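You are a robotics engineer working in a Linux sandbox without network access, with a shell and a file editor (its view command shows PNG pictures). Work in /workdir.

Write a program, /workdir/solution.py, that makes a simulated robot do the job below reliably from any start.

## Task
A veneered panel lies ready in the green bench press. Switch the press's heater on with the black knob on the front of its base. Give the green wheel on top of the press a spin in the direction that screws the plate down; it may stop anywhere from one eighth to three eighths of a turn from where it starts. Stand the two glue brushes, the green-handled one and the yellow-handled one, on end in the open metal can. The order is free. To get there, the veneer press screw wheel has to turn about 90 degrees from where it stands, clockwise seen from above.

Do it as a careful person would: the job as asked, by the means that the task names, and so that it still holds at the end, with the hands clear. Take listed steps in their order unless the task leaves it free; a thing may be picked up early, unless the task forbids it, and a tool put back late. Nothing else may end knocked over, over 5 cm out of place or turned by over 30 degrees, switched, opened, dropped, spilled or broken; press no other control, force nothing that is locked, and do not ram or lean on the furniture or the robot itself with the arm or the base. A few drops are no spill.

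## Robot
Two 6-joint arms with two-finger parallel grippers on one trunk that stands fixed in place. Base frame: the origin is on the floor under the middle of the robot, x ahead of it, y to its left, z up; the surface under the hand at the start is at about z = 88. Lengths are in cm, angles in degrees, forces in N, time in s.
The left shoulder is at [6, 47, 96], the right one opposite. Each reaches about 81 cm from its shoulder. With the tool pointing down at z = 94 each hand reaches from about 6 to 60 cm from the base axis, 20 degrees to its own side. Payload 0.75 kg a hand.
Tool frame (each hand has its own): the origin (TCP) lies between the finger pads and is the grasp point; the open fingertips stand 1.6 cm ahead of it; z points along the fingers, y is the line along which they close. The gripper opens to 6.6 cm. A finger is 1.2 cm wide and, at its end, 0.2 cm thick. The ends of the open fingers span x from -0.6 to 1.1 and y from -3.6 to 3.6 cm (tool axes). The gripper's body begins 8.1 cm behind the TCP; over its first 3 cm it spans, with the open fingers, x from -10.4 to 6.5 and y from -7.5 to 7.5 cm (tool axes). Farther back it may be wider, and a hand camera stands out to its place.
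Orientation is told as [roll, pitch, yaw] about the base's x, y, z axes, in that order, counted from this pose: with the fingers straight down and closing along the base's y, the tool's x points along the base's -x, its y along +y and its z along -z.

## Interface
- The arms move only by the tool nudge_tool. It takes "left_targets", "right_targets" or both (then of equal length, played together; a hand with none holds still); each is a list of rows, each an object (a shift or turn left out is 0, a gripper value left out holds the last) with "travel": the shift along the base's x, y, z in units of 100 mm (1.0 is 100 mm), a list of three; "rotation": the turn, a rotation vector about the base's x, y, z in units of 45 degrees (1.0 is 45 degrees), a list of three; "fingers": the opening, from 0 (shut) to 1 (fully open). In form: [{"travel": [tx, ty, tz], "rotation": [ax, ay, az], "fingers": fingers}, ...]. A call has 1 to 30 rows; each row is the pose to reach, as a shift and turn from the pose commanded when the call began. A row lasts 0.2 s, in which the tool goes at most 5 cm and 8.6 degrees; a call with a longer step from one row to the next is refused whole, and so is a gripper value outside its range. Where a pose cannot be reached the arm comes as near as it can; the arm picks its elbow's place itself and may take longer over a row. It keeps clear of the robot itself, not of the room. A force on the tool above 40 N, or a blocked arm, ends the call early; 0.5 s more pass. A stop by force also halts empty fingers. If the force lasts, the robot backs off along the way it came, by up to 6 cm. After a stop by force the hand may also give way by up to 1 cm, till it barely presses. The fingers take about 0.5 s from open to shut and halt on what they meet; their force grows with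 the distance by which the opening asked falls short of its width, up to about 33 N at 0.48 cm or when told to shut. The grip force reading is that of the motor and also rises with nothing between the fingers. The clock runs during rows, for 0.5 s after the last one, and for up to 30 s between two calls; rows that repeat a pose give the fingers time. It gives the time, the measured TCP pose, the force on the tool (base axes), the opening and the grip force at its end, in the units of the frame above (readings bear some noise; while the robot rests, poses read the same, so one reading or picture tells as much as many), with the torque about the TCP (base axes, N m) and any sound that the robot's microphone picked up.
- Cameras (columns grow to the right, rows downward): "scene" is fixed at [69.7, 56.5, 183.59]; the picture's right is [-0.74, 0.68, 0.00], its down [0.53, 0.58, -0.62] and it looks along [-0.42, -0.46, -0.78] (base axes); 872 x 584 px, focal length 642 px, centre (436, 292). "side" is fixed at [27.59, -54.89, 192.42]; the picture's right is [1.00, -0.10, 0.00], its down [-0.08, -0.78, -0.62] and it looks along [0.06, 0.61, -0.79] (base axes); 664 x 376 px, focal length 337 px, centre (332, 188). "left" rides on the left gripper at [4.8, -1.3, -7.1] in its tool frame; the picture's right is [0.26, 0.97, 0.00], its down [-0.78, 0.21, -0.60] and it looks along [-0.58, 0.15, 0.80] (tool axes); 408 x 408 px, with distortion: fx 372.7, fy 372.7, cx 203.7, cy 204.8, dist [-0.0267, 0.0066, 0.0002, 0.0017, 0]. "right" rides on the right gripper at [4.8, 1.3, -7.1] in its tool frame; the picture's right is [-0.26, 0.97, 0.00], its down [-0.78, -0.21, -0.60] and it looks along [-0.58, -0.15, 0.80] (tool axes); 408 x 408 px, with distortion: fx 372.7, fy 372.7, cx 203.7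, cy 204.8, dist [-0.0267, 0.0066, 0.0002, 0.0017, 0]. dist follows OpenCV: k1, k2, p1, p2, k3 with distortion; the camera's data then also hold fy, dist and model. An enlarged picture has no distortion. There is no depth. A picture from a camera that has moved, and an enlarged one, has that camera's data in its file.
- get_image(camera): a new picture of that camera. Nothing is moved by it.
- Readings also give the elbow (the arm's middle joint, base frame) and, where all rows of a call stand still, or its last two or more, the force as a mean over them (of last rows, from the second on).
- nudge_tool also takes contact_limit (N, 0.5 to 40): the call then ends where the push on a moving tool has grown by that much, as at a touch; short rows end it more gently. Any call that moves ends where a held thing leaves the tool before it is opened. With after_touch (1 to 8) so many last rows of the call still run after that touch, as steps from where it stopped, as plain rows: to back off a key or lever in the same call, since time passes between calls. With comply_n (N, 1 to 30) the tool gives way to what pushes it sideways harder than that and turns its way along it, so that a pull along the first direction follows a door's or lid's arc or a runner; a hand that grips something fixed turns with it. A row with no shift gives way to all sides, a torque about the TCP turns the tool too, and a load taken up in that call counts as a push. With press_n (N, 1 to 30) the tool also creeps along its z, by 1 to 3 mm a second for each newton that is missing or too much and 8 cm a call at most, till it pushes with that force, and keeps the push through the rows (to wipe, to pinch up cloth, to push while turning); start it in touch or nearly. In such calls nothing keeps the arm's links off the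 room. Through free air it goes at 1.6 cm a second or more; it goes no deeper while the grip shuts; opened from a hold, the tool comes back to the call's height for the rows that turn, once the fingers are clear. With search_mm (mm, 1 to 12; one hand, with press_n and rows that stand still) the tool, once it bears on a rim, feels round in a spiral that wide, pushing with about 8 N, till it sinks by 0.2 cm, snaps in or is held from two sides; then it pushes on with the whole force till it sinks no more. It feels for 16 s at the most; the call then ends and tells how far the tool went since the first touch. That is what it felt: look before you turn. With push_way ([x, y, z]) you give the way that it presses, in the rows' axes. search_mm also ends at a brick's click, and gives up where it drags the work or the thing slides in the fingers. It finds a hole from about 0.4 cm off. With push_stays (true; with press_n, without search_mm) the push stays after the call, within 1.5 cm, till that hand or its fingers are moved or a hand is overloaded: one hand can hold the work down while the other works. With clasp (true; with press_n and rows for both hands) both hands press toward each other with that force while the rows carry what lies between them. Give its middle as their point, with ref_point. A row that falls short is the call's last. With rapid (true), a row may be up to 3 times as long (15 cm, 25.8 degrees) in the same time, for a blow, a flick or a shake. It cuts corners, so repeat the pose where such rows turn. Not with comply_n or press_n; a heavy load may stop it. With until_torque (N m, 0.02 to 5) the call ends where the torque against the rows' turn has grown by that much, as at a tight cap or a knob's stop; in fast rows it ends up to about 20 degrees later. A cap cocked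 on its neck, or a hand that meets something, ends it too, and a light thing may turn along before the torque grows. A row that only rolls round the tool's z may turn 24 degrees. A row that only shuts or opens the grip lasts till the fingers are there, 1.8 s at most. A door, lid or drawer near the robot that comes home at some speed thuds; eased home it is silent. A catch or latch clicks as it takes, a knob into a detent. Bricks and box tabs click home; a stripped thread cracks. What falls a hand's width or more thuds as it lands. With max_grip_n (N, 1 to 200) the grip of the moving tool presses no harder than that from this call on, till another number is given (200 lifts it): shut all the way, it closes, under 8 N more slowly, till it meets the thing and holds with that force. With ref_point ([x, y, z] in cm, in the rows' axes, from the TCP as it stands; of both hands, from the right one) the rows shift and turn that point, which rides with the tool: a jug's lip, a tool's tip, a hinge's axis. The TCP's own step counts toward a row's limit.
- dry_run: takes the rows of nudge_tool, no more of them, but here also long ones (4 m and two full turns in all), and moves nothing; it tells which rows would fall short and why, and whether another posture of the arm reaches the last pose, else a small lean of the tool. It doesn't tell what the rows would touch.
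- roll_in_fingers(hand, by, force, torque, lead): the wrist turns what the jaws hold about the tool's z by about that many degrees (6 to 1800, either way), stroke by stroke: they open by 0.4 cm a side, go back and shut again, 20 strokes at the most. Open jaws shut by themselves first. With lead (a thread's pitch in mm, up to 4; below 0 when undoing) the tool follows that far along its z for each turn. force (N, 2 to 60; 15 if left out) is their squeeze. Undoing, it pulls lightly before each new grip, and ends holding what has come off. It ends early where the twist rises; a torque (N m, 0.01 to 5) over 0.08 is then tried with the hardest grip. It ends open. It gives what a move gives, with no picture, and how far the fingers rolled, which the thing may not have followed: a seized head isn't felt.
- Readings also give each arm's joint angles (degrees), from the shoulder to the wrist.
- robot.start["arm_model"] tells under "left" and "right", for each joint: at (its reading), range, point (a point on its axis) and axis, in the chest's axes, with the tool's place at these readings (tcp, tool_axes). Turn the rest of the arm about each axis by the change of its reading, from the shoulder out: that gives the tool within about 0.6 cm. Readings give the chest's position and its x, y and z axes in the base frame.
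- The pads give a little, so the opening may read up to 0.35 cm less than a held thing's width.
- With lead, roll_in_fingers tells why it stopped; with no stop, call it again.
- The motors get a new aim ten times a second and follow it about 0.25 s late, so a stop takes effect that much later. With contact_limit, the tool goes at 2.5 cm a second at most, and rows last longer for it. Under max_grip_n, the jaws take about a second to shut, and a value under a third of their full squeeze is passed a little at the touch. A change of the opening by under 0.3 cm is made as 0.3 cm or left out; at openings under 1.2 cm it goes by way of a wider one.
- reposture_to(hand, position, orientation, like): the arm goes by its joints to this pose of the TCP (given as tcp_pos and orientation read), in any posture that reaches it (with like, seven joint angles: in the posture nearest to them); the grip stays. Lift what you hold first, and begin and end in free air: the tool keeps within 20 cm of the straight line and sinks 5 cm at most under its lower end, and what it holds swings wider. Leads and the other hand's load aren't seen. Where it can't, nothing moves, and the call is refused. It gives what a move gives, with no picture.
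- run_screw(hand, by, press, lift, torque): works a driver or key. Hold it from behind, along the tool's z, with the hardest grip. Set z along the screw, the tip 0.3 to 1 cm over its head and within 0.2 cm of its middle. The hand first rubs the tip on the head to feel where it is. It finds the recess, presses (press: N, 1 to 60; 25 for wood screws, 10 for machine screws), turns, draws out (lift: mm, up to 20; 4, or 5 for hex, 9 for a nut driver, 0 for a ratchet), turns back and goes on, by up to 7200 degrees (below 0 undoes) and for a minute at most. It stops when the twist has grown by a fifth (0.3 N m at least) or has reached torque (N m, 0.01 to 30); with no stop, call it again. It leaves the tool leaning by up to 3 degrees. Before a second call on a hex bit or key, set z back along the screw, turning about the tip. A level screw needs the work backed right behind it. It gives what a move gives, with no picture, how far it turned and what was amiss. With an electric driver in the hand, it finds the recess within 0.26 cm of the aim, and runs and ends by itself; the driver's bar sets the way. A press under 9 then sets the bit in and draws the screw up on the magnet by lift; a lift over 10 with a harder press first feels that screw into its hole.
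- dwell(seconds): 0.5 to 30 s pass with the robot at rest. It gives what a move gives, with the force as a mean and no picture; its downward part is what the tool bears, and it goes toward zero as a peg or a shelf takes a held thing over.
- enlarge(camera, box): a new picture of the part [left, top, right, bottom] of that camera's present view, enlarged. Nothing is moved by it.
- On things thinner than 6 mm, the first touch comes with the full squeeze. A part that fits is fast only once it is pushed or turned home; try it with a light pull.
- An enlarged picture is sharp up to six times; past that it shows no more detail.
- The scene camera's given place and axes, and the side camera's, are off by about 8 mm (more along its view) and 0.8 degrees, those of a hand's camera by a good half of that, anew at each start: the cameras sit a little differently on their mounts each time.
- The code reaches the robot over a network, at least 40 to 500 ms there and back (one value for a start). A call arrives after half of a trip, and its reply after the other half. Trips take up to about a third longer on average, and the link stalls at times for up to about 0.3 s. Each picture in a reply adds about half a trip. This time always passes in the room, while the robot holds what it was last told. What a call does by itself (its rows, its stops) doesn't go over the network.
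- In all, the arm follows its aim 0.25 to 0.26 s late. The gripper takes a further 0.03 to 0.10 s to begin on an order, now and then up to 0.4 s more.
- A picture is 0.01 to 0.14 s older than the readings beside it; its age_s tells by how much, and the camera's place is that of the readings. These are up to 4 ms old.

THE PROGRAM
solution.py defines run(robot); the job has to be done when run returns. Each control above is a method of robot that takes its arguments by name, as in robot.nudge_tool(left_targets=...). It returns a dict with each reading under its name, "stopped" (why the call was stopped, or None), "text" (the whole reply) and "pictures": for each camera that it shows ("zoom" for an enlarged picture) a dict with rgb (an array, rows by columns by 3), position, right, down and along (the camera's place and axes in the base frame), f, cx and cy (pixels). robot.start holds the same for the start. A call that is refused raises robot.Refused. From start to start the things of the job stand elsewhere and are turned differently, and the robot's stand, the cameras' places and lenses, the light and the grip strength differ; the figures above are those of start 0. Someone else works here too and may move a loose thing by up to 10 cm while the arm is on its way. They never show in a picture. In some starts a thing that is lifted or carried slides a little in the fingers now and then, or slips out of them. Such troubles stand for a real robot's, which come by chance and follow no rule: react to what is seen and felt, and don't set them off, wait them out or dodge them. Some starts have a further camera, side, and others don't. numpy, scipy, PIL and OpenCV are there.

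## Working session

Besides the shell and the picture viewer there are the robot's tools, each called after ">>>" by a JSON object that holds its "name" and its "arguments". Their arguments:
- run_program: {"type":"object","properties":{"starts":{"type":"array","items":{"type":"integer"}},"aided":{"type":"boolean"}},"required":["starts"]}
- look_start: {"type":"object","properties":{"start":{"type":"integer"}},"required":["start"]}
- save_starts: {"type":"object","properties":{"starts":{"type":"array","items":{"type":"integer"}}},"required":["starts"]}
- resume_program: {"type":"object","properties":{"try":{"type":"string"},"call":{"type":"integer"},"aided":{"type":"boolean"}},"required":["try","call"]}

Start 0 reads:
clock: 0.0
left_tcp_pos: [30.03, 46.98, 115.84]
left_orientation: [0.1, 0.3, 0.0]
left_wrist_force: [0.1, 0.5, 0.6]
left_moment: [-0.03, 0.0, -0.03]
left_grip_width: 6.59
left_finger_force: 0.0
left_joint angles: [0.1, -19.3, 0.0, 90.8, -0.1, 108.9, 0.1]
left_elbow: [1.7, 47.0, 126.31]
right_tcp_pos: [30.02, -47.01, 115.82]
right_orientation: [-0.1, 0.4, -0.1]
right_wrist_force: [-0.1, -0.6, 0.0]
right_moment: [0.0, -0.04, 0.0]
right_grip_width: 6.59
right_finger_force: 0.1
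right_joint angles: [0.0, -19.3, 0.0, 90.8, -0.1, 108.9, 0.1]
right_elbow: [1.71, -47.01, 126.3]
chest position: [0.01, -0.0, 96.01]
chest axes: [[1.0, 0.0, 0.0], [0.0, 1.0, 0.0], [0.0, 0.0, 1.0]]
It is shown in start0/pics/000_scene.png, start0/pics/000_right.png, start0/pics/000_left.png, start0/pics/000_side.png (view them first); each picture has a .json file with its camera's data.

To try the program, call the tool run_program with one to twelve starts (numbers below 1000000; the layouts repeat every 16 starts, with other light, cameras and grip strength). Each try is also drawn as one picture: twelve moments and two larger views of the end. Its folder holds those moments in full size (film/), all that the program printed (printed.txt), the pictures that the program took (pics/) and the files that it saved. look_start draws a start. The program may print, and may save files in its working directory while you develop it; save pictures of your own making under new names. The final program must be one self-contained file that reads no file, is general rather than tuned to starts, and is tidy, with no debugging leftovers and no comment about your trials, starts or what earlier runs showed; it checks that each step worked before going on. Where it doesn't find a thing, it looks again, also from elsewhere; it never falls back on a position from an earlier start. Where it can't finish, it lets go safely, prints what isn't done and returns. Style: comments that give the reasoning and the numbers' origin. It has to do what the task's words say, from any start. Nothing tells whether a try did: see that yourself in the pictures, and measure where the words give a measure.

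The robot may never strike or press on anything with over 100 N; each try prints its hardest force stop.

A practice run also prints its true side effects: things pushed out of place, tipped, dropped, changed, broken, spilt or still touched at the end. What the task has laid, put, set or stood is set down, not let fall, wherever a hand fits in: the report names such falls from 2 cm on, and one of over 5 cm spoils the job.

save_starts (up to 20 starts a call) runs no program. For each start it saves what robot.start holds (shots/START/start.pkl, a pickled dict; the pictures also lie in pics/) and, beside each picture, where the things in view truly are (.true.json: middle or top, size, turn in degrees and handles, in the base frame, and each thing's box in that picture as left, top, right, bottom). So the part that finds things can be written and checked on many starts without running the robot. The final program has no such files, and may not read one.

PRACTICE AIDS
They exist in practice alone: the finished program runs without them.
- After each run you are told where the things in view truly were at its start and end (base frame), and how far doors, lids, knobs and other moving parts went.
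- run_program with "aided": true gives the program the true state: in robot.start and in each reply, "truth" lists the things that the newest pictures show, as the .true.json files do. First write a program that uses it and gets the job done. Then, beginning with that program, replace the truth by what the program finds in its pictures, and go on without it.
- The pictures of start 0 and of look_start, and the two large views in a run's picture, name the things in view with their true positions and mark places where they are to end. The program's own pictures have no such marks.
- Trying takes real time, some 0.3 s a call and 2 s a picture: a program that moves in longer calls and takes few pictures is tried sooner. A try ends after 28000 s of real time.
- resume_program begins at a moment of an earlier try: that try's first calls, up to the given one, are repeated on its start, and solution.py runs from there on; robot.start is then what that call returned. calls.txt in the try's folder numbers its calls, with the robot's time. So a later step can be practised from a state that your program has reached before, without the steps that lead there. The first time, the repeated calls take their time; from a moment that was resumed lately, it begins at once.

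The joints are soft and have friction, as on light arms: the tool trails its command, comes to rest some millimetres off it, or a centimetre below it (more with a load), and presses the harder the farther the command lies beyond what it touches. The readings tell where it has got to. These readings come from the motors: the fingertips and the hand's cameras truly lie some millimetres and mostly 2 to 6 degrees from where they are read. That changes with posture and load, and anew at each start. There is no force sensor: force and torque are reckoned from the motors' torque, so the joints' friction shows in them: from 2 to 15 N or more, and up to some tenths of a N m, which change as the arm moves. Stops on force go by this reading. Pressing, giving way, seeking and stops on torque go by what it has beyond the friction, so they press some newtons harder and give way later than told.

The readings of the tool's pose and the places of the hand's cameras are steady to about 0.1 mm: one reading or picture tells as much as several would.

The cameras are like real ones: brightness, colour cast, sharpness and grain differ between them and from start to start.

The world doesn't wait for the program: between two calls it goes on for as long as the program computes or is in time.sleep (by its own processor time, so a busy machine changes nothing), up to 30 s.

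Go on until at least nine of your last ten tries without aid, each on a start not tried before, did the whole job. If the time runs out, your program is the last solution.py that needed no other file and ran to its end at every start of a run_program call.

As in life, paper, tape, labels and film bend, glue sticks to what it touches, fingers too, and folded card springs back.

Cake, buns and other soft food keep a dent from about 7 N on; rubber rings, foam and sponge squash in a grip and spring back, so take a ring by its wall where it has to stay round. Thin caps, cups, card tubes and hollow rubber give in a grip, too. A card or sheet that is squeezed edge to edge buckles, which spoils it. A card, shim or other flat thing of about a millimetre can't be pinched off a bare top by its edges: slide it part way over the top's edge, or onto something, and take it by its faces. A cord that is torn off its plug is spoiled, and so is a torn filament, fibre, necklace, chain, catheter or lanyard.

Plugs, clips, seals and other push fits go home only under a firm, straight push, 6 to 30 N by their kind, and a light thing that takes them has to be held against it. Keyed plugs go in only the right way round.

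```bash
cd /workdir; ls -laR . | head -50; cat start0/pics/*.json; nproc; free -g; python3 -c "import cv2, scipy, numpy; print(cv2.__version__, scipy.__version__, numpy.__version__)"; pip list 2>/dev/null
```

```text
.:
total 16
drwxr-xr-x  4 agent agent 4096 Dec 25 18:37 .
drwxr-xr-x 22 root  root  4096 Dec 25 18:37 ..
drwxr-xr-x  2 agent agent 4096 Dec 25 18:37 pics
drwxr-xr-x  3 agent agent 4096 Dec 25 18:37 start0

./pics:
total 8
drwxr-xr-x 2 agent agent 4096 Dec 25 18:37 .
drwxr-xr-x 4 agent agent 4096 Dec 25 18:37 ..

./start0:
total 12
drwxr-xr-x 3 agent agent 4096 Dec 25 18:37 .
drwxr-xr-x 4 agent agent 4096 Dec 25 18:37 ..
drwxr-xr-x 2 agent agent 4096 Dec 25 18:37 pics

./start0/pics:
total 1648
drwxr-xr-x 2 agent agent   4096 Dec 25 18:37 .
drwxr-xr-x 3 agent agent   4096 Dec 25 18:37 ..
-rw-r--r-- 1 agent agent    273 Jan  1  1970 000_left.json
-rw-r--r-- 1 agent agent 222203 Jan  1  1970 000_left.png
-rw-r--r-- 1 agent agent    276 Jan  1  1970 000_right.json
-rw-r--r-- 1 agent agent 188828 Jan  1  1970 000_right.png
-rw-r--r-- 1 agent agent    194 Jan  1  1970 000_scene.json
-rw-r--r-- 1 agent agent 801901 Jan  1  1970 000_scene.png
-rw-r--r-- 1 agent agent    196 Jan  1  1970 000_side.json
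-rw-r--r-- 1 agent agent 441865 Jan  1  1970 000_side.png
{"position": [25.29, 45.71, 122.88], "right": [-0.2555, 0.9668, 0.0021], "down": [0.779, 0.2046, 0.5928], "along": [0.5727, 0.1531, -0.8053], "f": 372.7, "cx": 203.7, "cy": 204.8, "fy": 372.7, "dist": [-0.0267, 0.0066, 0.0002, 0.0017, 0], "model": "radial", "age_s": 0.015}{"position": [25.31, -45.73, 122.9], "right": [0.2598, 0.9656, -0.0045], "down": [0.7789, -0.2068, 0.5921], "along": [0.5708, -0.1573, -0.8059], "f": 372.7, "cx": 203.7, "cy": 204.8, "fy": 372.7, "dist": [-0.0267, 0.0066, 0.0002, 0.0017, 0], "model": "radial", "age_s": 0.031}{"position": [69.7, 56.5, 183.59], "right": [-0.7361, 0.6769, 0.0], "down": [0.5296, 0.5759, -0.6227], "along": [-0.4215, -0.4584, -0.7824], "f": 642.0, "cx": 436.0, "cy": 292.0, "age_s": 0.082}{"position": [27.59, -54.89, 192.42], "right": [0.9952, -0.0981, 0.0], "down": [-0.0772, -0.783, -0.6172], "along": [0.0605, 0.6143, -0.7868], "f": 337.1, "cx": 332.0, "cy": 188.0, "age_s": 0.078}2
               total        used        free      shared  buff/cache   available
Mem:               3           0           3           0           0           3
Swap:              0           0           0
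4.12.0 1.16.1 2.3.5
```

View /workdir/start0/pics/000_scene.png

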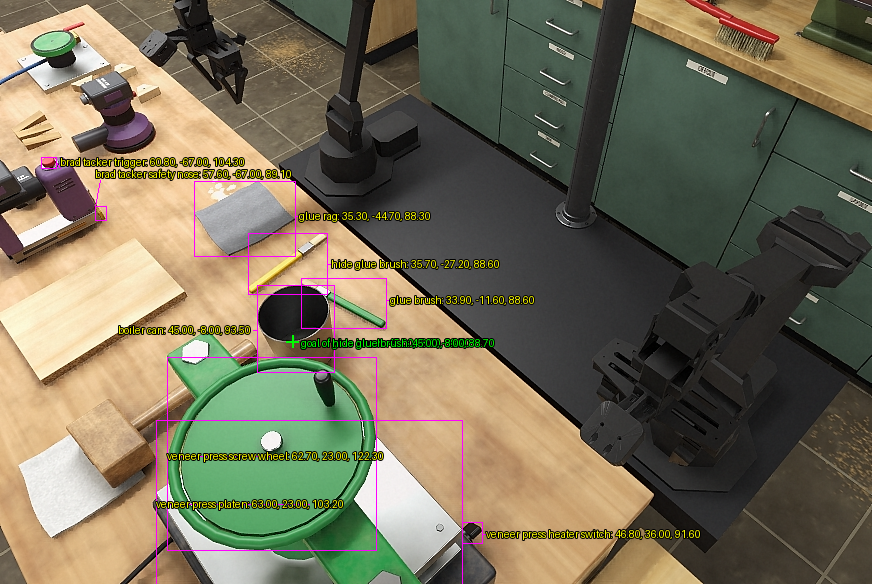

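View /workdir/start0/pics/000_side.png

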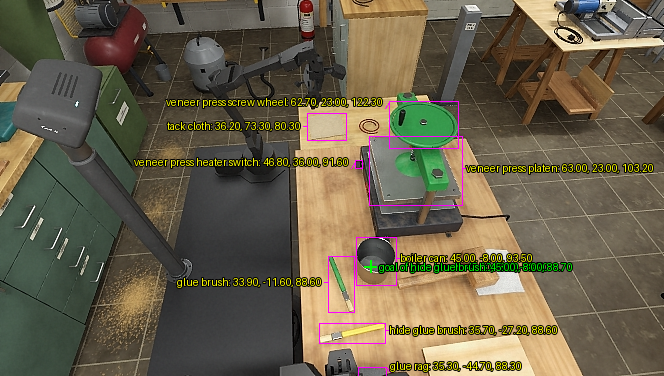

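View /workdir/start0/pics/000_left.png

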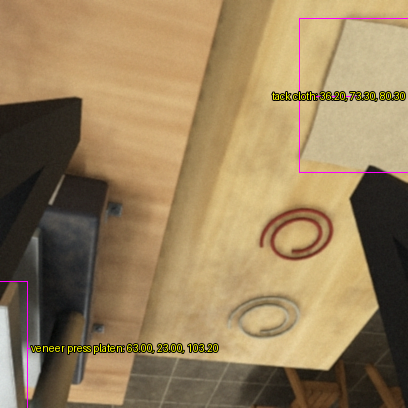

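View /workdir/start0/pics/000_right.png

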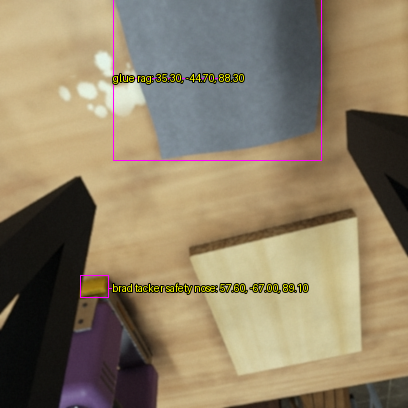

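>>> {"name": "save_starts", "arguments": {"starts": [0,1,2,3,4,5,6,7,8,9,10,11,12,13,14,15]}}

```text
shots/0: start.pkl, pics/000_scene.true.json, pics/000_right.true.json, pics/000_left.true.json, pics/000_side.true.json
shots/1: start.pkl, pics/000_scene.true.json, pics/000_right.true.json, pics/000_left.true.json, pics/000_side.true.json
shots/2: start.pkl, pics/000_scene.true.json, pics/000_right.true.json, pics/000_left.true.json, pics/000_side.true.json
shots/3: start.pkl, pics/000_scene.true.json, pics/000_right.true.json, pics/000_left.true.json, pics/000_side.true.json
shots/4: start.pkl, pics/000_scene.true.json, pics/000_right.true.json, pics/000_left.true.json, pics/000_side.true.json
shots/5: start.pkl, pics/000_scene.true.json, pics/000_right.true.json, pics/000_left.true.json, pics/000_side.true.json
shots/6: start.pkl, pics/000_scene.true.json, pics/000_right.true.json, pics/000_left.true.json, pics/000_side.true.json
shots/7: start.pkl, pics/000_scene.true.json, pics/000_right.true.json, pics/000_left.true.json, pics/000_side.true.json
shots/8: start.pkl, pics/000_scene.true.json, pics/000_right.true.json, pics/000_left.true.json, pics/000_side.true.json
shots/9: start.pkl, pics/000_scene.true.json, pics/000_right.true.json, pics/000_left.true.json, pics/000_side.true.json
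shots/10: start.pkl, pics/000_scene.true.json, pics/000_right.true.json, pics/000_left.true.json, pics/000_side.true.json
shots/11: start.pkl, pics/000_scene.true.json, pics/000_right.true.json, pics/000_left.true.json, pics/000_side.true.json
shots/12: start.pkl, pics/000_scene.true.json, pics/000_right.true.json, pics/000_left.true.json, pics/000_side.true.json
shots/13: start.pkl, pics/000_scene.true.json, pics/000_right.true.json, pics/000_left.true.json, pics/000_side.true.json
shots/14: start.pkl, pics/000_scene.true.json, pics/000_right.true.json, pics/000_left.true.json, pics/000_side.true.json
shots/15: start.pkl, pics/000_scene.true.json, pics/000_right.true.json, pics/000_left.true.json, pics/000_side.true.json
```

```bash
cd /workdir; ls shots/0 shots/0/pics; cat shots/0/pics/000_scene.true.json; echo; cat shots/0/pics/000_side.true.json; python3 -c "
import pickle
d=pickle.load(open('shots/0/start.pkl','rb'))
for k,v in d.items():
    if k=='pictures':
        for c,p in v.items(): print(c,{a:(b if a!='rgb' else b.shape) for a,b in p.items()})
    else: print(k,repr(v))
"
```

```text
shots/0:
pics
start.pkl

shots/0/pics:
000_left.json
000_left.png
000_left.true.json
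000_right.json
000_right.png
000_right.true.json
000_scene.json
000_scene.png
000_scene.true.json
000_side.json
000_side.png
000_side.true.json
{"time_s": 0.0, "things": [{"name": "veneer press heater switch", "centre": [46.8, 36.0, 91.6], "handles": [[46.0, 36.0, 91.6]], "moves": "turns", "axis": [1.0, 0.0, 0.0], "pivot": [48.0, 36.0, 91.6], "now": -0.0, "shut_open": [0.0, 90.0], "box": [462, 522, 482, 543]}, {"name": "veneer press screw wheel", "centre": [62.7, 23.0, 122.3], "handles": [[55.8, 23.0, 126.1]], "moves": "turns", "axis": [0.0, 0.0, -1.0], "pivot": [63.0, 23.0, 121.5], "now": 0.0, "shut_open": [0.0, 1800.0], "box": [167, 357, 376, 550]}, {"name": "glue brush", "centre": [33.9, -11.6, 88.6], "size": [19.5, 1.6, 1.2], "yaw": 105.0, "tilt": 0, "foot_top_z": [88.0, 89.2], "box": [301, 278, 386, 328]}, {"name": "boiler can", "centre": [45.0, -8.0, 93.5], "size": [12.0, 11.4, 11.0], "yaw": 0.0, "tilt": 0, "foot_top_z": [88.0, 99.0], "box": [257, 285, 334, 372]}, {"name": "hide glue brush", "centre": [35.7, -27.2, 88.6], "size": [19.5, 1.8, 1.2], "yaw": 7.0, "tilt": 0, "foot_top_z": [88.0, 89.2], "box": [248, 233, 327, 294]}, {"name": "glue rag", "centre": [35.3, -44.7, 88.3], "corners": [[27.7, -36.8, 88.4], [26.9, -52.5, 88.4], [42.6, -53.0, 88.3], [43.4, -37.3, 88.3]], "top_z": 88.5, "own_corners": [[26.9, -52.5, 88.4], [42.6, -53.0, 88.3], [43.4, -37.3, 88.3], [27.7, -36.8, 88.4]], "lies_open": 1.0, "box": [194, 181, 295, 256]}, {"name": "brad tacker trigger", "centre": [60.8, -67.0, 104.3], "handles": [[60.8, -67.0, 104.8]], "moves": "slides", "axis": [0.0, 0.0, -1.0], "now": -0.0, "shut_open": [0.0, 0.4], "box": [41, 157, 56, 168]}, {"name": "veneer press platen", "centre": [63.0, 23.0, 103.2], "moves": "slides", "axis": [0.0, 0.0, -1.0], "now": 0.0, "shut_open":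 [0.0, 4.0], "box": [156, 420, 462, 584]}, {"name": "brad tacker safety nose", "centre": [57.6, -67.0, 89.1], "moves": "slides", "axis": [0.0, 0.0, 1.0], "now": -0.0, "shut_open": [0.0, 0.4], "box": [95, 206, 106, 220]}, {"name": "tack cloth", "centre": [36.2, 73.3, 80.3], "corners": [[43.6, 82.3, 80.3], [27.0, 80.5, 80.4], [28.6, 63.9, 80.4], [45.2, 65.7, 80.4]], "top_z": 80.5, "own_corners": [[28.6, 63.9, 80.4], [45.2, 65.7, 80.4], [43.6, 82.3, 80.3], [27.0, 80.5, 80.4]], "lies_open": 1.0}]}
{"time_s": 0.0, "things": [{"name": "veneer press heater switch", "centre": [46.8, 36.0, 91.6], "handles": [[46.0, 36.0, 91.6]], "moves": "turns", "axis": [1.0, 0.0, 0.0], "pivot": [48.0, 36.0, 91.6], "now": -0.0, "shut_open": [0.0, 90.0], "box": [355, 160, 362, 168]}, {"name": "veneer press screw wheel", "centre": [62.7, 23.0, 122.3], "handles": [[55.8, 23.0, 126.1]], "moves": "turns", "axis": [0.0, 0.0, -1.0], "pivot": [63.0, 23.0, 121.5], "now": 0.0, "shut_open": [0.0, 1800.0], "box": [389, 101, 458, 148]}, {"name": "glue brush", "centre": [33.9, -11.6, 88.6], "size": [19.5, 1.6, 1.2], "yaw": 105.0, "tilt": 0, "foot_top_z": [88.0, 89.2], "box": [328, 256, 354, 312]}, {"name": "boiler can", "centre": [45.0, -8.0, 93.5], "size": [12.0, 11.4, 11.0], "yaw": 0.0, "tilt": 0, "foot_top_z": [88.0, 99.0], "box": [356, 237, 396, 285]}, {"name": "hide glue brush", "centre": [35.7, -27.2, 88.6], "size": [19.5, 1.8, 1.2], "yaw": 7.0, "tilt": 0, "foot_top_z": [88.0, 89.2], "box": [319, 323, 385, 343]}, {"name": "glue rag", "centre": [35.3, -44.7, 88.3], "corners": [[27.7, -36.8, 88.4], [26.9, -52.5, 88.4], [42.6, -53.0, 88.3], [43.4, -37.3, 88.3]], "top_z": 88.5, "own_corners": [[26.9, -52.5, 88.4], [42.6, -53.0, 88.3], [43.4, -37.3, 88.3], [27.7, -36.8, 88.4]], "lies_open": 1.0, "box": [358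, 367, 386, 376]}, {"name": "brad tacker trigger", "centre": [60.8, -67.0, 104.3], "handles": [[60.8, -67.0, 104.8]], "moves": "slides", "axis": [0.0, 0.0, -1.0], "now": -0.0, "shut_open": [0.0, 0.4]}, {"name": "veneer press platen", "centre": [63.0, 23.0, 103.2], "moves": "slides", "axis": [0.0, 0.0, -1.0], "now": 0.0, "shut_open": [0.0, 4.0], "box": [369, 136, 462, 205]}, {"name": "brad tacker safety nose", "centre": [57.6, -67.0, 89.1], "moves": "slides", "axis": [0.0, 0.0, 1.0], "now": -0.0, "shut_open": [0.0, 0.4]}, {"name": "tack cloth", "centre": [36.2, 73.3, 80.3], "corners": [[43.6, 82.3, 80.3], [27.0, 80.5, 80.4], [28.6, 63.9, 80.4], [45.2, 65.7, 80.4]], "top_z": 80.5, "own_corners": [[28.6, 63.9, 80.4], [45.2, 65.7, 80.4], [43.6, 82.3, 80.3], [27.0, 80.5, 80.4]], "lies_open": 1.0, "box": [307, 113, 346, 140]}]}stopped None
text 'clock: 0.0\nleft_tcp_pos: [30.03, 46.98, 115.84]\nleft_orientation: [0.1, 0.3, 0.0]\nleft_wrist_force: [0.1, 0.5, 0.6]\nleft_moment: [-0.03, 0.0, -0.03]\nleft_grip_width: 6.59\nleft_finger_force: 0.0\nleft_joint angles: [0.1, -19.3, 0.0, 90.8, -0.1, 108.9, 0.1]\nleft_elbow: [1.7, 47.0, 126.31]\nright_tcp_pos: [30.02, -47.01, 115.82]\nright_orientation: [-0.1, 0.4, -0.1]\nright_wrist_force: [-0.1, -0.6, 0.0]\nright_moment: [0.0, -0.04, 0.0]\nright_grip_width: 6.59\nright_finger_force: 0.1\nright_joint angles: [0.0, -19.3, 0.0, 90.8, -0.1, 108.9, 0.1]\nright_elbow: [1.71, -47.01, 126.3]\nchest position: [0.01, -0.0, 96.01]\nchest axes: [[1.0, 0.0, 0.0], [0.0, 1.0, 0.0], [0.0, 0.0, 1.0]]'
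clock 0.0
left_tcp_pos [30.03, 46.98, 115.84]
left_orientation [0.1, 0.3, 0.0]
left_wrist_force [0.1, 0.5, 0.6]
left_moment [-0.03, 0.0, -0.03]
left_grip_width 6.59
left_finger_force 0.0
left_joint angles [0.1, -19.3, 0.0, 90.8, -0.1, 108.9, 0.1]
left_elbow [1.7, 47.0, 126.31]
right_tcp_pos [30.02, -47.01, 115.82]
right_orientation [-0.1, 0.4, -0.1]
right_wrist_force [-0.1, -0.6, 0.0]
right_moment [0.0, -0.04, 0.0]
right_grip_width 6.59
right_finger_force 0.1
right_joint angles [0.0, -19.3, 0.0, 90.8, -0.1, 108.9, 0.1]
right_elbow [1.71, -47.01, 126.3]
chest position [0.01, -0.0, 96.01]
chest axes [[1.0, 0.0, 0.0], [0.0, 1.0, 0.0], [0.0, 0.0, 1.0]]
scene {'position': array([ 69.7 ,  56.5 , 183.59]), 'right': array([-0.7361,  0.6769,  0.    ]), 'down': array([ 0.5296,  0.5759, -0.6227]), 'along': array([-0.4215, -0.4584, -0.7824]), 'f': 642.0, 'cx': 436.0, 'cy': 292.0, 'age_s': 0.082, 'rgb': (584, 872, 3)}
right {'position': array([ 25.31, -45.73, 122.9 ]), 'right': array([ 0.2598,  0.9656, -0.0045]), 'down': array([ 0.7789, -0.2068,  0.5921]), 'along': array([ 0.5708, -0.1573, -0.8059]), 'f': 372.7, 'cx': 203.7, 'cy': 204.8, 'fy': 372.7, 'dist': array([-0.0267,  0.0066,  0.0002,  0.0017,  0.    ]), 'model': 'radial', 'age_s': 0.031, 'rgb': (408, 408, 3)}
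left {'position': array([ 25.29,  45.71, 122.88]), 'right': array([-0.2555,  0.9668,  0.0021]), 'down': array([0.779 , 0.2046, 0.5928]), 'along': array([ 0.5727,  0.1531, -0.8053]), 'f': 372.7, 'cx': 203.7, 'cy': 204.8, 'fy': 372.7, 'dist': array([-0.0267,  0.0066,  0.0002,  0.0017,  0.    ]), 'model': 'radial', 'age_s': 0.015, 'rgb': (408, 408, 3)}
side {'position': array([ 27.59, -54.89, 192.42]), 'right': array([ 0.9952, -0.0981,  0.    ]), 'down': array([-0.0772, -0.783 , -0.6172]), 'along': array([ 0.0605,  0.6143, -0.7868]), 'f': 337.1, 'cx': 332.0, 'cy': 188.0, 'age_s': 0.078, 'rgb': (376, 664, 3)}
arm_model {'left': {'at': [0.14, -19.32, 0.0, 90.77, -0.11, 108.87, 0.1], 'range': [[-175.0, 175.0], [-104.0, 70.0], [0.0, 0.0], [2.0, 178.0], [-175.0, 175.0], [-105.0, 126.0], [-175.0, 175.0]], 'point': [[6.0, 47.0, -4.81], [6.0, 47.0, 0.0], [6.0, 47.0, 0.0], [1.69, 47.01, 30.28], [20.65, 46.97, 36.64], [30.13, 46.94, 39.83], [30.08, 46.96, 29.35]], 'axis': [[0.0, 0.0, -1.0], [0.0024, 1.0, 0.0], [0.0, 0.0, 0.0], [0.0024, 1.0, 0.0], [-0.948, 0.0023, -0.3182], [0.0018, 1.0, 0.0018], [0.0056, -0.0018, 1.0]], 'slides': [False, False, False, False, False, False, False], 'tcp': [30.03, 46.98, 19.85], 'tool_axes': [[-1.0, -0.0008, 0.0048], [-0.0008, 1.0, 0.0018], [-0.0048, 0.0018, -1.0]]}, 'right': {'at': [0.03, -19.28, 0.0, 90.79, -0.11, 108.89, 0.09], 'range': [[-175.0, 175.0], [-104.0, 70.0], [0.0, 0.0], [2.0, 178.0], [-175.0, 175.0], [-105.0, 126.0], [-175.0, 175.0]], 'point': [[6.0, -47.0, -4.8], [6.0, -47.0, 0.0], [6.0, -47.0, 0.0], [1.72, -47.0, 30.28], [20.68, -46.99, 36.62], [30.17, -46.99, 39.8], [30.09, -47.01, 29.32]], 'axis': [[0.0, 0.0, 1.0], [-0.0005, 1.0, 0.0], [0.0, 0.0, 0.0], [-0.0005, 1.0, 0.0], [0.9484, 0.0005, 0.3171], [0.0001, 1.0, -0.0018], [-0.0071, -0.0018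, -1.0]], 'slides': [False, False, False, False, False, False, False], 'tcp': [30.03, -47.02, 19.82], 'tool_axes': [[-1.0, 0.0025, 0.0063], [0.0025, 1.0, -0.0018], [-0.0063, -0.0018, -1.0]]}}
```

```bash
cd /workdir; cat > summ.py <<'E'
import pickle,json,glob,sys,numpy as np
for s in map(int,sys.argv[1:]):
    d=pickle.load(open(f'shots/{s}/start.pkl','rb'))
    T={}
    for f in glob.glob(f'shots/{s}/pics/*.true.json'):
        for t in json.load(open(f))['things']: T[t['name']]=t
    print('==',s,d['left_tcp_pos'],d['right_tcp_pos'],d['chest position'],list(d['pictures']), d['arm_model']['left']['point'][1])
    for c in ('scene','side'):
        if c in d['pictures']:
            p=d['pictures'][c];print('   ',c,p['position'],p['along'],p['f'],p['rgb'].shape)
    for n,t in T.items():
        if n in('veneer press heater switch','veneer press screw wheel'): print('   ',n,t['centre'],t['handles'],t['axis'],t['pivot'],t['now'],t['shut_open'])
        elif 'brush' in n or 'can' in n: print('   ',n,t['centre'],t['size'],t['yaw'],t['foot_top_z'])
    print('    other:',[(n,t['centre'][:2]) for n,t in T.items() if not('press' in n or 'brush' in n or 'can' in n)])
E
python3 summ.py $(seq 0 15)
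```

```text
== 0 [30.03, 46.98, 115.84] [30.02, -47.01, 115.82] [0.01, -0.0, 96.01] ['scene', 'right', 'left', 'side'] [6.0, 47.0, 0.0]
    scene [ 69.7   56.5  183.59] [-0.4215 -0.4584 -0.7824] 642.0 (584, 872, 3)
    side [ 27.59 -54.89 192.42] [ 0.0605  0.6143 -0.7868] 337.1 (376, 664, 3)
    veneer press heater switch [46.8, 36.0, 91.6] [[46.0, 36.0, 91.6]] [1.0, 0.0, 0.0] [48.0, 36.0, 91.6] -0.0 [0.0, 90.0]
    veneer press screw wheel [62.7, 23.0, 122.3] [[55.8, 23.0, 126.1]] [0.0, 0.0, -1.0] [63.0, 23.0, 121.5] 0.0 [0.0, 1800.0]
    glue brush [33.9, -11.6, 88.6] [19.5, 1.6, 1.2] 105.0 [88.0, 89.2]
    boiler can [45.0, -8.0, 93.5] [12.0, 11.4, 11.0] 0.0 [88.0, 99.0]
    hide glue brush [35.7, -27.2, 88.6] [19.5, 1.8, 1.2] 7.0 [88.0, 89.2]
    other: [('glue rag', [35.3, -44.7]), ('brad tacker trigger', [60.8, -67.0]), ('brad tacker safety nose', [57.6, -67.0]), ('tack cloth', [36.2, 73.3])]
== 1 [30.04, 47.0, 115.85] [30.06, -47.01, 115.81] [-0.0, -0.02, 96.01] ['scene', 'right', 'left', 'side'] [6.0, 47.0, 0.0]
    scene [ 64.23  55.97 192.86] [-0.2519 -0.4515 -0.856 ] 671.4 (584, 872, 3)
    side [ 50.32 -58.26 192.93] [-0.0565  0.6209 -0.7818] 342.0 (376, 664, 3)
    veneer press heater switch [56.8, 36.0, 91.6] [[56.0, 36.0, 91.6]] [1.0, 0.0, 0.0] [58.0, 36.0, 91.6] -0.0 [0.0, 90.0]
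    veneer press screw wheel [72.7, 23.0, 122.3] [[65.8, 23.0, 126.1]] [0.0, 0.0, -1.0] [73.0, 23.0, 121.5] 0.0 [0.0, 1800.0]
    glue brush [46.8, -18.6, 88.6] [19.5, 1.6, 1.2] 13.0 [88.0, 89.2]
    boiler can [48.0, 0.4, 93.5] [12.0, 11.4, 11.0] -1.0 [88.0, 99.0]
    hide glue brush [52.8, -30.4, 88.6] [19.5, 1.8, 1.2] 178.0 [88.0, 89.2]
    other: [('glue rag', [45.3, -44.7])]
== 2 [30.02, 46.98, 115.83] [30.04, -47.02, 115.83] [0.0, -0.01, 95.98] ['scene', 'right', 'left', 'side'] [6.0, 47.0, 0.0]
    scene [ 12.15 -49.07 192.24] [ 0.3146  0.5672 -0.7612] 549.4 (584, 872, 3)
    side [ 61.84  75.02 173.97] [-0.1921 -0.6902 -0.6976] 407.7 (376, 664, 3)
    veneer press heater switch [56.8, 36.0, 91.6] [[56.0, 36.0, 91.6]] [1.0, 0.0, 0.0] [58.0, 36.0, 91.6] -0.0 [0.0, 90.0]
    veneer press screw wheel [72.7, 23.0, 122.3] [[65.8, 23.0, 126.1]] [0.0, 0.0, -1.0] [73.0, 23.0, 121.5] 0.0 [0.0, 1800.0]
    glue brush [49.5, -16.2, 88.6] [19.5, 1.6, 1.2] 153.0 [88.0, 89.2]
    boiler can [47.4, -0.9, 93.5] [12.0, 11.4, 11.0] -84.0 [88.0, 99.0]
    hide glue brush [53.1, -27.0, 88.6] [19.5, 1.8, 1.2] 178.0 [88.0, 89.2]
    other: [('glue rag', [45.3, -44.7])]
== 3 [30.05, 47.0, 115.83] [30.02, -47.02, 115.83] [-0.02, -0.01, 96.01] ['scene', 'right', 'left', 'side'] [6.0, 47.0, 0.0]
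    scene [ 76.63  97.81 189.02] [-0.369  -0.678  -0.6358] 802.3 (584, 872, 3)
    side [ 65.02 -70.6  169.89] [-0.3261  0.7356 -0.5937] 324.3 (376, 664, 3)
    veneer press heater switch [46.8, 36.0, 91.6] [[46.0, 36.0, 91.6]] [1.0, 0.0, 0.0] [48.0, 36.0, 91.6] -0.0 [0.0, 90.0]
    veneer press screw wheel [62.7, 23.0, 122.3] [[55.8, 23.0, 126.1]] [0.0, 0.0, -1.0] [63.0, 23.0, 121.5] 0.0 [0.0, 1800.0]
    glue brush [36.0, -22.6, 88.6] [19.5, 1.6, 1.2] 10.0 [88.0, 89.2]
    boiler can [33.8, -4.3, 93.5] [12.0, 11.4, 11.0] 84.0 [88.0, 99.0]
    hide glue brush [45.5, -28.5, 88.6] [19.5, 1.8, 1.2] 3.0 [88.0, 89.2]
    other: [('glue rag', [35.3, -44.7]), ('brad tacker trigger', [60.8, -67.0]), ('brad tacker safety nose', [57.6, -67.0]), ('tack cloth', [36.2, 73.3])]
== 4 [30.07, 46.95, 115.81] [30.05, -46.99, 115.87] [0.01, 0.0, 96.02] ['scene', 'right', 'left', 'side'] [6.0, 47.0, 0.0]
    scene [ 59.54 -64.91 180.42] [-0.2647  0.6833 -0.6805] 521.7 (584, 872, 3)
    side [ 65.02  62.38 180.34] [-0.3694 -0.5311 -0.7626] 406.9 (376, 664, 3)
    veneer press heater switch [46.8, 36.0, 91.6] [[46.0, 36.0, 91.6]] [1.0, 0.0, 0.0] [48.0, 36.0, 91.6] -0.0 [0.0, 90.0]
    veneer press screw wheel [62.7, 23.0, 122.3] [[55.8, 23.0, 126.1]] [0.0, 0.0, -1.0] [63.0, 23.0, 121.5] 0.0 [0.0, 1800.0]
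    glue brush [45.3, -19.0, 88.6] [19.5, 1.6, 1.2] 0.0 [88.0, 89.2]
    boiler can [35.7, -8.0, 93.5] [12.0, 11.4, 11.0] 169.0 [88.0, 99.0]
    hide glue brush [38.7, -24.4, 88.6] [19.5, 1.8, 1.2] 171.0 [88.0, 89.2]
    other: [('glue rag', [35.3, -44.7]), ('brad tacker trigger', [60.8, -67.0]), ('brad tacker safety nose', [57.6, -67.0]), ('tack cloth', [36.2, 73.3]), ('sander battery', [41.0, -88.0])]
== 5 [30.07, 46.98, 115.79] [30.06, -46.98, 115.84] [-0.01, 0.0, 95.99] ['scene', 'right', 'left', 'side'] [6.0, 47.0, 0.0]
    scene [ 17.7  -54.81 196.23] [ 0.2184  0.5811 -0.784 ] 516.0 (584, 872, 3)
    side [ 64.43  55.14 196.14] [-0.272  -0.4207 -0.8655] 419.9 (376, 664, 3)
    veneer press heater switch [51.8, 41.0, 91.6] [[51.0, 41.0, 91.6]] [1.0, 0.0, 0.0] [53.0, 41.0, 91.6] -0.0 [0.0, 90.0]
    veneer press screw wheel [67.7, 28.0, 122.3] [[60.8, 28.0, 126.1]] [0.0, 0.0, -1.0] [68.0, 28.0, 121.5] 0.0 [0.0, 1800.0]
    glue brush [45.0, -15.2, 88.6] [19.5, 1.6, 1.2] -28.0 [88.0, 89.2]
    boiler can [43.2, 2.0, 93.5] [12.0, 11.4, 11.0] -173.0 [88.0, 99.0]
    hide glue brush [52.2, -32.2, 88.6] [19.5, 1.8, 1.2] -93.0 [88.0, 89.2]
    other: [('glue rag', [40.3, -39.7]), ('brad tacker trigger', [65.8, -62.0]), ('sander battery', [46.0, -83.0]), ('brad tacker safety nose', [62.6, -62.0])]
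== 6 [30.06, 47.05, 115.75] [30.04, -46.97, 115.81] [0.0, 0.0, 96.0] ['scene', 'right', 'left', 'side'] [6.0, 47.0, 0.0]
    scene [ 46.87 -60.42 189.88] [-0.0947  0.6288 -0.7718] 535.0 (584, 872, 3)
    side [ 12.19  53.24 189.81] [ 0.2678 -0.4801 -0.8353] 459.4 (376, 664, 3)
    veneer press heater switch [51.8, 31.0, 91.6] [[51.0, 31.0, 91.6]] [1.0, 0.0, 0.0] [53.0, 31.0, 91.6] -0.0 [0.0, 90.0]
    veneer press screw wheel [67.7, 18.0, 122.3] [[60.8, 18.0, 126.1]] [0.0, 0.0, -1.0] [68.0, 18.0, 121.5] 0.0 [0.0, 1800.0]
    glue brush [50.3, -24.0, 88.6] [19.5, 1.6, 1.2] 0.0 [88.0, 89.2]
    boiler can [47.8, -13.3, 93.5] [12.0, 11.4, 11.0] 0.0 [88.0, 99.0]
    hide glue brush [41.7, -32.8, 88.6] [19.5, 1.8, 1.2] 160.0 [88.0, 89.2]
    other: [('glue rag', [40.3, -49.7]), ('tack cloth', [41.2, 68.3])]
== 7 [30.02, 46.98, 115.82] [30.02, -47.08, 115.81] [-0.0, -0.01, 95.99] ['scene', 'right', 'left', 'side'] [6.0, 47.0, 0.0]
    scene [ 62.56 -71.69 177.84] [-0.2219  0.731  -0.6452] 526.2 (584, 872, 3)
    side [ 33.04  56.48 194.14] [ 0.1743 -0.4972 -0.85  ] 429.0 (376, 664, 3)
    veneer press heater switch [56.8, 36.0, 91.6] [[56.0, 36.0, 91.6]] [1.0, 0.0, 0.0] [58.0, 36.0, 91.6] -0.0 [0.0, 90.0]
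    veneer press screw wheel [72.7, 23.0, 122.3] [[65.8, 23.0, 126.1]] [0.0, 0.0, -1.0] [73.0, 23.0, 121.5] 0.0 [0.0, 1800.0]
    glue brush [55.3, -19.0, 88.6] [19.5, 1.6, 1.2] 0.0 [88.0, 89.2]
    boiler can [42.8, -1.7, 93.5] [12.0, 11.4, 11.0] 55.0 [88.0, 99.0]
    hide glue brush [58.7, -28.1, 88.6] [19.5, 1.8, 1.2] -169.0 [88.0, 89.2]
    other: [('glue rag', [45.3, -44.7])]
== 8 [30.04, 47.03, 115.8] [30.06, -47.0, 115.86] [0.01, 0.01, 95.99] ['scene', 'right', 'left', 'side'] [6.0, 47.0, 0.0]
    scene [ 28.27 -55.32 202.35] [ 0.1519  0.5245 -0.8377] 506.9 (584, 872, 3)
    side [ 19.31  51.32 202.31] [ 0.2472 -0.4175 -0.8744] 413.7 (376, 664, 3)
    veneer press heater switch [56.8, 36.0, 91.6] [[56.0, 36.0, 91.6]] [1.0, 0.0, 0.0] [58.0, 36.0, 91.6] -0.0 [0.0, 90.0]
    veneer press screw wheel [72.7, 23.0, 122.3] [[65.8, 23.0, 126.1]] [0.0, 0.0, -1.0] [73.0, 23.0, 121.5] 0.0 [0.0, 1800.0]
    glue brush [48.0, -24.6, 88.6] [19.5, 1.6, 1.2] -180.0 [88.0, 89.2]
    boiler can [43.8, -14.6, 93.5] [12.0, 11.4, 11.0] -80.0 [88.0, 99.0]
    hide glue brush [58.3, -36.9, 88.6] [19.5, 1.8, 1.2] -93.0 [88.0, 89.2]
    other: [('glue rag', [45.3, -44.7])]
== 9 [30.05, 47.0, 115.83] [30.02, -47.08, 115.87] [0.01, 0.0, 95.99] ['scene', 'right', 'left', 'side'] [6.0, 47.0, 0.0]
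    scene [ 67.98  64.42 184.27] [-0.2881 -0.5411 -0.79  ] 659.9 (584, 872, 3)
    side [ 50.1  -67.78 184.35] [-0.0174  0.7041 -0.7099] 324.9 (376, 664, 3)
    veneer press heater switch [56.8, 36.0, 91.6] [[56.0, 36.0, 91.6]] [1.0, 0.0, 0.0] [58.0, 36.0, 91.6] -0.0 [0.0, 90.0]
    veneer press screw wheel [72.7, 23.0, 122.3] [[65.8, 23.0, 126.1]] [0.0, 0.0, -1.0] [73.0, 23.0, 121.5] 0.0 [0.0, 1800.0]
    glue brush [55.5, -14.4, 88.6] [19.5, 1.6, 1.2] -85.0 [88.0, 89.2]
    boiler can [41.1, -9.3, 93.5] [12.0, 11.4, 11.0] -1.0 [88.0, 99.0]
    hide glue brush [45.0, -32.6, 88.6] [19.5, 1.8, 1.2] 177.0 [88.0, 89.2]
    other: [('glue rag', [45.3, -44.7])]
== 10 [30.02, 47.03, 115.8] [30.06, -46.98, 115.88] [0.02, 0.01, 95.99] ['scene', 'right', 'left', 'side'] [6.0, 47.0, 0.0]
    scene [ 36.03 -60.58 190.88] [ 0.0711  0.644  -0.7617] 517.9 (584, 872, 3)
    side [ 83.84  61.23 179.63] [-0.4606 -0.5031 -0.7313] 409.9 (376, 664, 3)
    veneer press heater switch [56.8, 36.0, 91.6] [[56.0, 36.0, 91.6]] [1.0, 0.0, 0.0] [58.0, 36.0, 91.6] -0.0 [0.0, 90.0]
    veneer press screw wheel [72.7, 23.0, 122.3] [[65.8, 23.0, 126.1]] [0.0, 0.0, -1.0] [73.0, 23.0, 121.5] 0.0 [0.0, 1800.0]
    glue brush [44.3, -16.8, 88.6] [19.5, 1.6, 1.2] -95.0 [88.0, 89.2]
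    boiler can [53.8, -11.4, 93.5] [12.0, 11.4, 11.0] 92.0 [88.0, 99.0]
    hide glue brush [44.7, -30.1, 88.6] [19.5, 1.8, 1.2] -2.0 [88.0, 89.2]
    other: [('glue rag', [45.3, -44.7])]
== 11 [30.07, 46.98, 115.8] [30.05, -47.0, 115.86] [0.0, -0.0, 96.0] ['scene', 'right', 'left', 'side'] [6.0, 47.0, 0.0]
    scene [ 27.36  70.54 183.03] [ 0.156  -0.6182 -0.7704] 644.6 (584, 872, 3)
    side [ 76.49 -60.63 183.12] [-0.4051  0.6066 -0.684 ] 351.5 (376, 664, 3)
    veneer press heater switch [51.8, 41.0, 91.6] [[51.0, 41.0, 91.6]] [1.0, 0.0, 0.0] [53.0, 41.0, 91.6] -0.0 [0.0, 90.0]
    veneer press screw wheel [67.7, 28.0, 122.3] [[60.8, 28.0, 126.1]] [0.0, 0.0, -1.0] [68.0, 28.0, 121.5] 0.0 [0.0, 1800.0]
    glue brush [34.2, -14.5, 88.6] [19.5, 1.6, 1.2] 98.0 [88.0, 89.2]
    boiler can [43.5, 5.3, 93.5] [12.0, 11.4, 11.0] 55.0 [88.0, 99.0]
    hide glue brush [58.1, -20.4, 88.6] [19.5, 1.8, 1.2] -168.0 [88.0, 89.2]
    other: [('glue rag', [40.3, -39.7]), ('brad tacker trigger', [65.8, -62.0]), ('sander battery', [46.0, -83.0]), ('sander battery release key', [51.4, -83.0]), ('brad tacker safety nose', [62.6, -62.0])]
== 12 [30.04, 47.03, 115.85] [30.03, -46.98, 115.81] [-0.01, 0.02, 95.99] ['scene', 'right', 'left', 'side'] [6.0, 47.0, 0.0]
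    scene [ 55.82 -77.43 175.64] [-0.15    0.7445 -0.6506] 468.3 (584, 872, 3)
    side [ 62.36 104.96 195.88] [-0.1898 -0.7134 -0.6746] 516.5 (376, 664, 3)
    veneer press heater switch [51.8, 36.0, 91.6] [[51.0, 36.0, 91.6]] [1.0, 0.0, 0.0] [53.0, 36.0, 91.6] -0.0 [0.0, 90.0]
    veneer press screw wheel [67.7, 23.0, 122.3] [[60.8, 23.0, 126.1]] [0.0, 0.0, -1.0] [68.0, 23.0, 121.5] 0.0 [0.0, 1800.0]
    glue brush [55.2, -31.2, 88.6] [19.5, 1.6, 1.2] -83.0 [88.0, 89.2]
    boiler can [39.5, -9.6, 93.5] [12.0, 11.4, 11.0] -180.0 [88.0, 99.0]
    hide glue brush [41.5, -24.9, 88.6] [19.5, 1.8, 1.2] 174.0 [88.0, 89.2]
    other: [('glue rag', [40.3, -44.7]), ('brad tacker trigger', [65.8, -67.0])]
== 13 [30.06, 47.03, 115.81] [30.05, -47.0, 115.82] [0.02, 0.01, 96.01] ['scene', 'right', 'left', 'side'] [6.0, 47.0, 0.0]
    scene [ 81.29 -67.51 187.4 ] [-0.3553  0.5717 -0.7396] 483.9 (584, 872, 3)
    side [ 67.81  72.58 187.37] [-0.2512 -0.5869 -0.7697] 466.4 (376, 664, 3)
    veneer press heater switch [56.8, 36.0, 91.6] [[56.0, 36.0, 91.6]] [1.0, 0.0, 0.0] [58.0, 36.0, 91.6] -0.0 [0.0, 90.0]
    veneer press screw wheel [72.7, 23.0, 122.3] [[65.8, 23.0, 126.1]] [0.0, 0.0, -1.0] [73.0, 23.0, 121.5] 0.0 [0.0, 1800.0]
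    glue brush [43.7, -18.7, 88.6] [19.5, 1.6, 1.2] 180.0 [88.0, 89.2]
    boiler can [43.0, -3.7, 93.5] [12.0, 11.4, 11.0] 53.0 [88.0, 99.0]
    hide glue brush [60.2, -37.7, 88.6] [19.5, 1.8, 1.2] -86.0 [88.0, 89.2]
    other: [('glue rag', [45.3, -44.7])]
== 14 [30.07, 46.95, 115.82] [30.01, -46.96, 115.85] [0.0, 0.01, 95.99] ['scene', 'right', 'left', 'side'] [6.0, 47.0, 0.0]
    scene [ 68.51 -77.54 214.29] [-0.2627  0.595  -0.7596] 741.2 (584, 872, 3)
    side [ 58.6   56.53 188.07] [-0.2808 -0.4658 -0.8392] 437.4 (376, 664, 3)
    veneer press heater switch [46.8, 36.0, 91.6] [[46.0, 36.0, 91.6]] [1.0, 0.0, 0.0] [48.0, 36.0, 91.6] -0.0 [0.0, 90.0]
    veneer press screw wheel [62.7, 23.0, 122.3] [[55.8, 23.0, 126.1]] [0.0, 0.0, -1.0] [63.0, 23.0, 121.5] 0.0 [0.0, 1800.0]
    glue brush [33.1, -20.4, 88.6] [19.5, 1.6, 1.2] 5.0 [88.0, 89.2]
    boiler can [37.7, 4.4, 93.5] [12.0, 11.4, 11.0] -142.0 [88.0, 99.0]
    hide glue brush [46.6, -26.5, 88.6] [19.5, 1.8, 1.2] -177.0 [88.0, 89.2]
    other: [('glue rag', [35.3, -44.7]), ('brad tacker trigger', [60.8, -67.0]), ('brad tacker safety nose', [57.6, -67.0]), ('tack cloth', [36.2, 73.3]), ('sander battery', [41.0, -88.0])]
== 15 [30.02, 47.01, 115.81] [30.04, -46.99, 115.83] [0.01, 0.01, 95.99] ['scene', 'right', 'left', 'side'] [6.0, 47.0, 0.0]
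    scene [ 76.09  59.38 176.08] [-0.4878 -0.5317 -0.6924] 632.3 (584, 872, 3)
    side [ 47.16 -71.64 176.12] [-0.1664  0.737  -0.6551] 325.3 (376, 664, 3)
    veneer press heater switch [46.8, 31.0, 91.6] [[46.0, 31.0, 91.6]] [1.0, 0.0, 0.0] [48.0, 31.0, 91.6] -0.0 [0.0, 90.0]
    veneer press screw wheel [62.7, 18.0, 122.3] [[55.8, 18.0, 126.1]] [0.0, 0.0, -1.0] [63.0, 18.0, 121.5] 0.0 [0.0, 1800.0]
    glue brush [31.6, -23.4, 88.6] [19.5, 1.6, 1.2] -161.0 [88.0, 89.2]
    boiler can [34.0, -9.9, 93.5] [12.0, 11.4, 11.0] 109.0 [88.0, 99.0]
    hide glue brush [37.2, -33.6, 88.6] [19.5, 1.8, 1.2] 11.0 [88.0, 89.2]
    other: [('glue rag', [35.3, -49.7]), ('brad tacker trigger', [60.8, -72.0]), ('tack cloth', [36.2, 68.3])]
```

```bash
cd /workdir; mkdir -p my; cat > mont.py <<'E'
import pickle,sys,numpy as np,cv2
cam=sys.argv[1]; out=sys.argv[2]; ims=[]
for s in map(int,sys.argv[3:]):
    d=pickle.load(open(f'shots/{s}/start.pkl','rb'))
    if cam not in d['pictures']: continue
    im=d['pictures'][cam]['rgb'][:,:,::-1].copy()
    cv2.putText(im,str(s),(5,25),0,0.9,(0,0,255),2); ims.append(im)
H=max(i.shape[0] for i in ims);W=max(i.shape[1] for i in ims)
ims=[cv2.copyMakeBorder(i,0,H-i.shape[0],0,W-i.shape[1],0) for i in ims]
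if len(ims)%2: ims.append(ims[0]*0)
cv2.imwrite(out,np.vstack([np.hstack(ims[i:i+2]) for i in range(0,len(ims),2)]))
E
python3 mont.py scene my/m0.png 0 1 2 3; python3 mont.py scene my/m1.png 4 5 6 7;python3 mont.py scene my/m2.png 8 9 10 11;python3 mont.py scene my/m3.png 12 13 14 15
```

```text
(no output)
```

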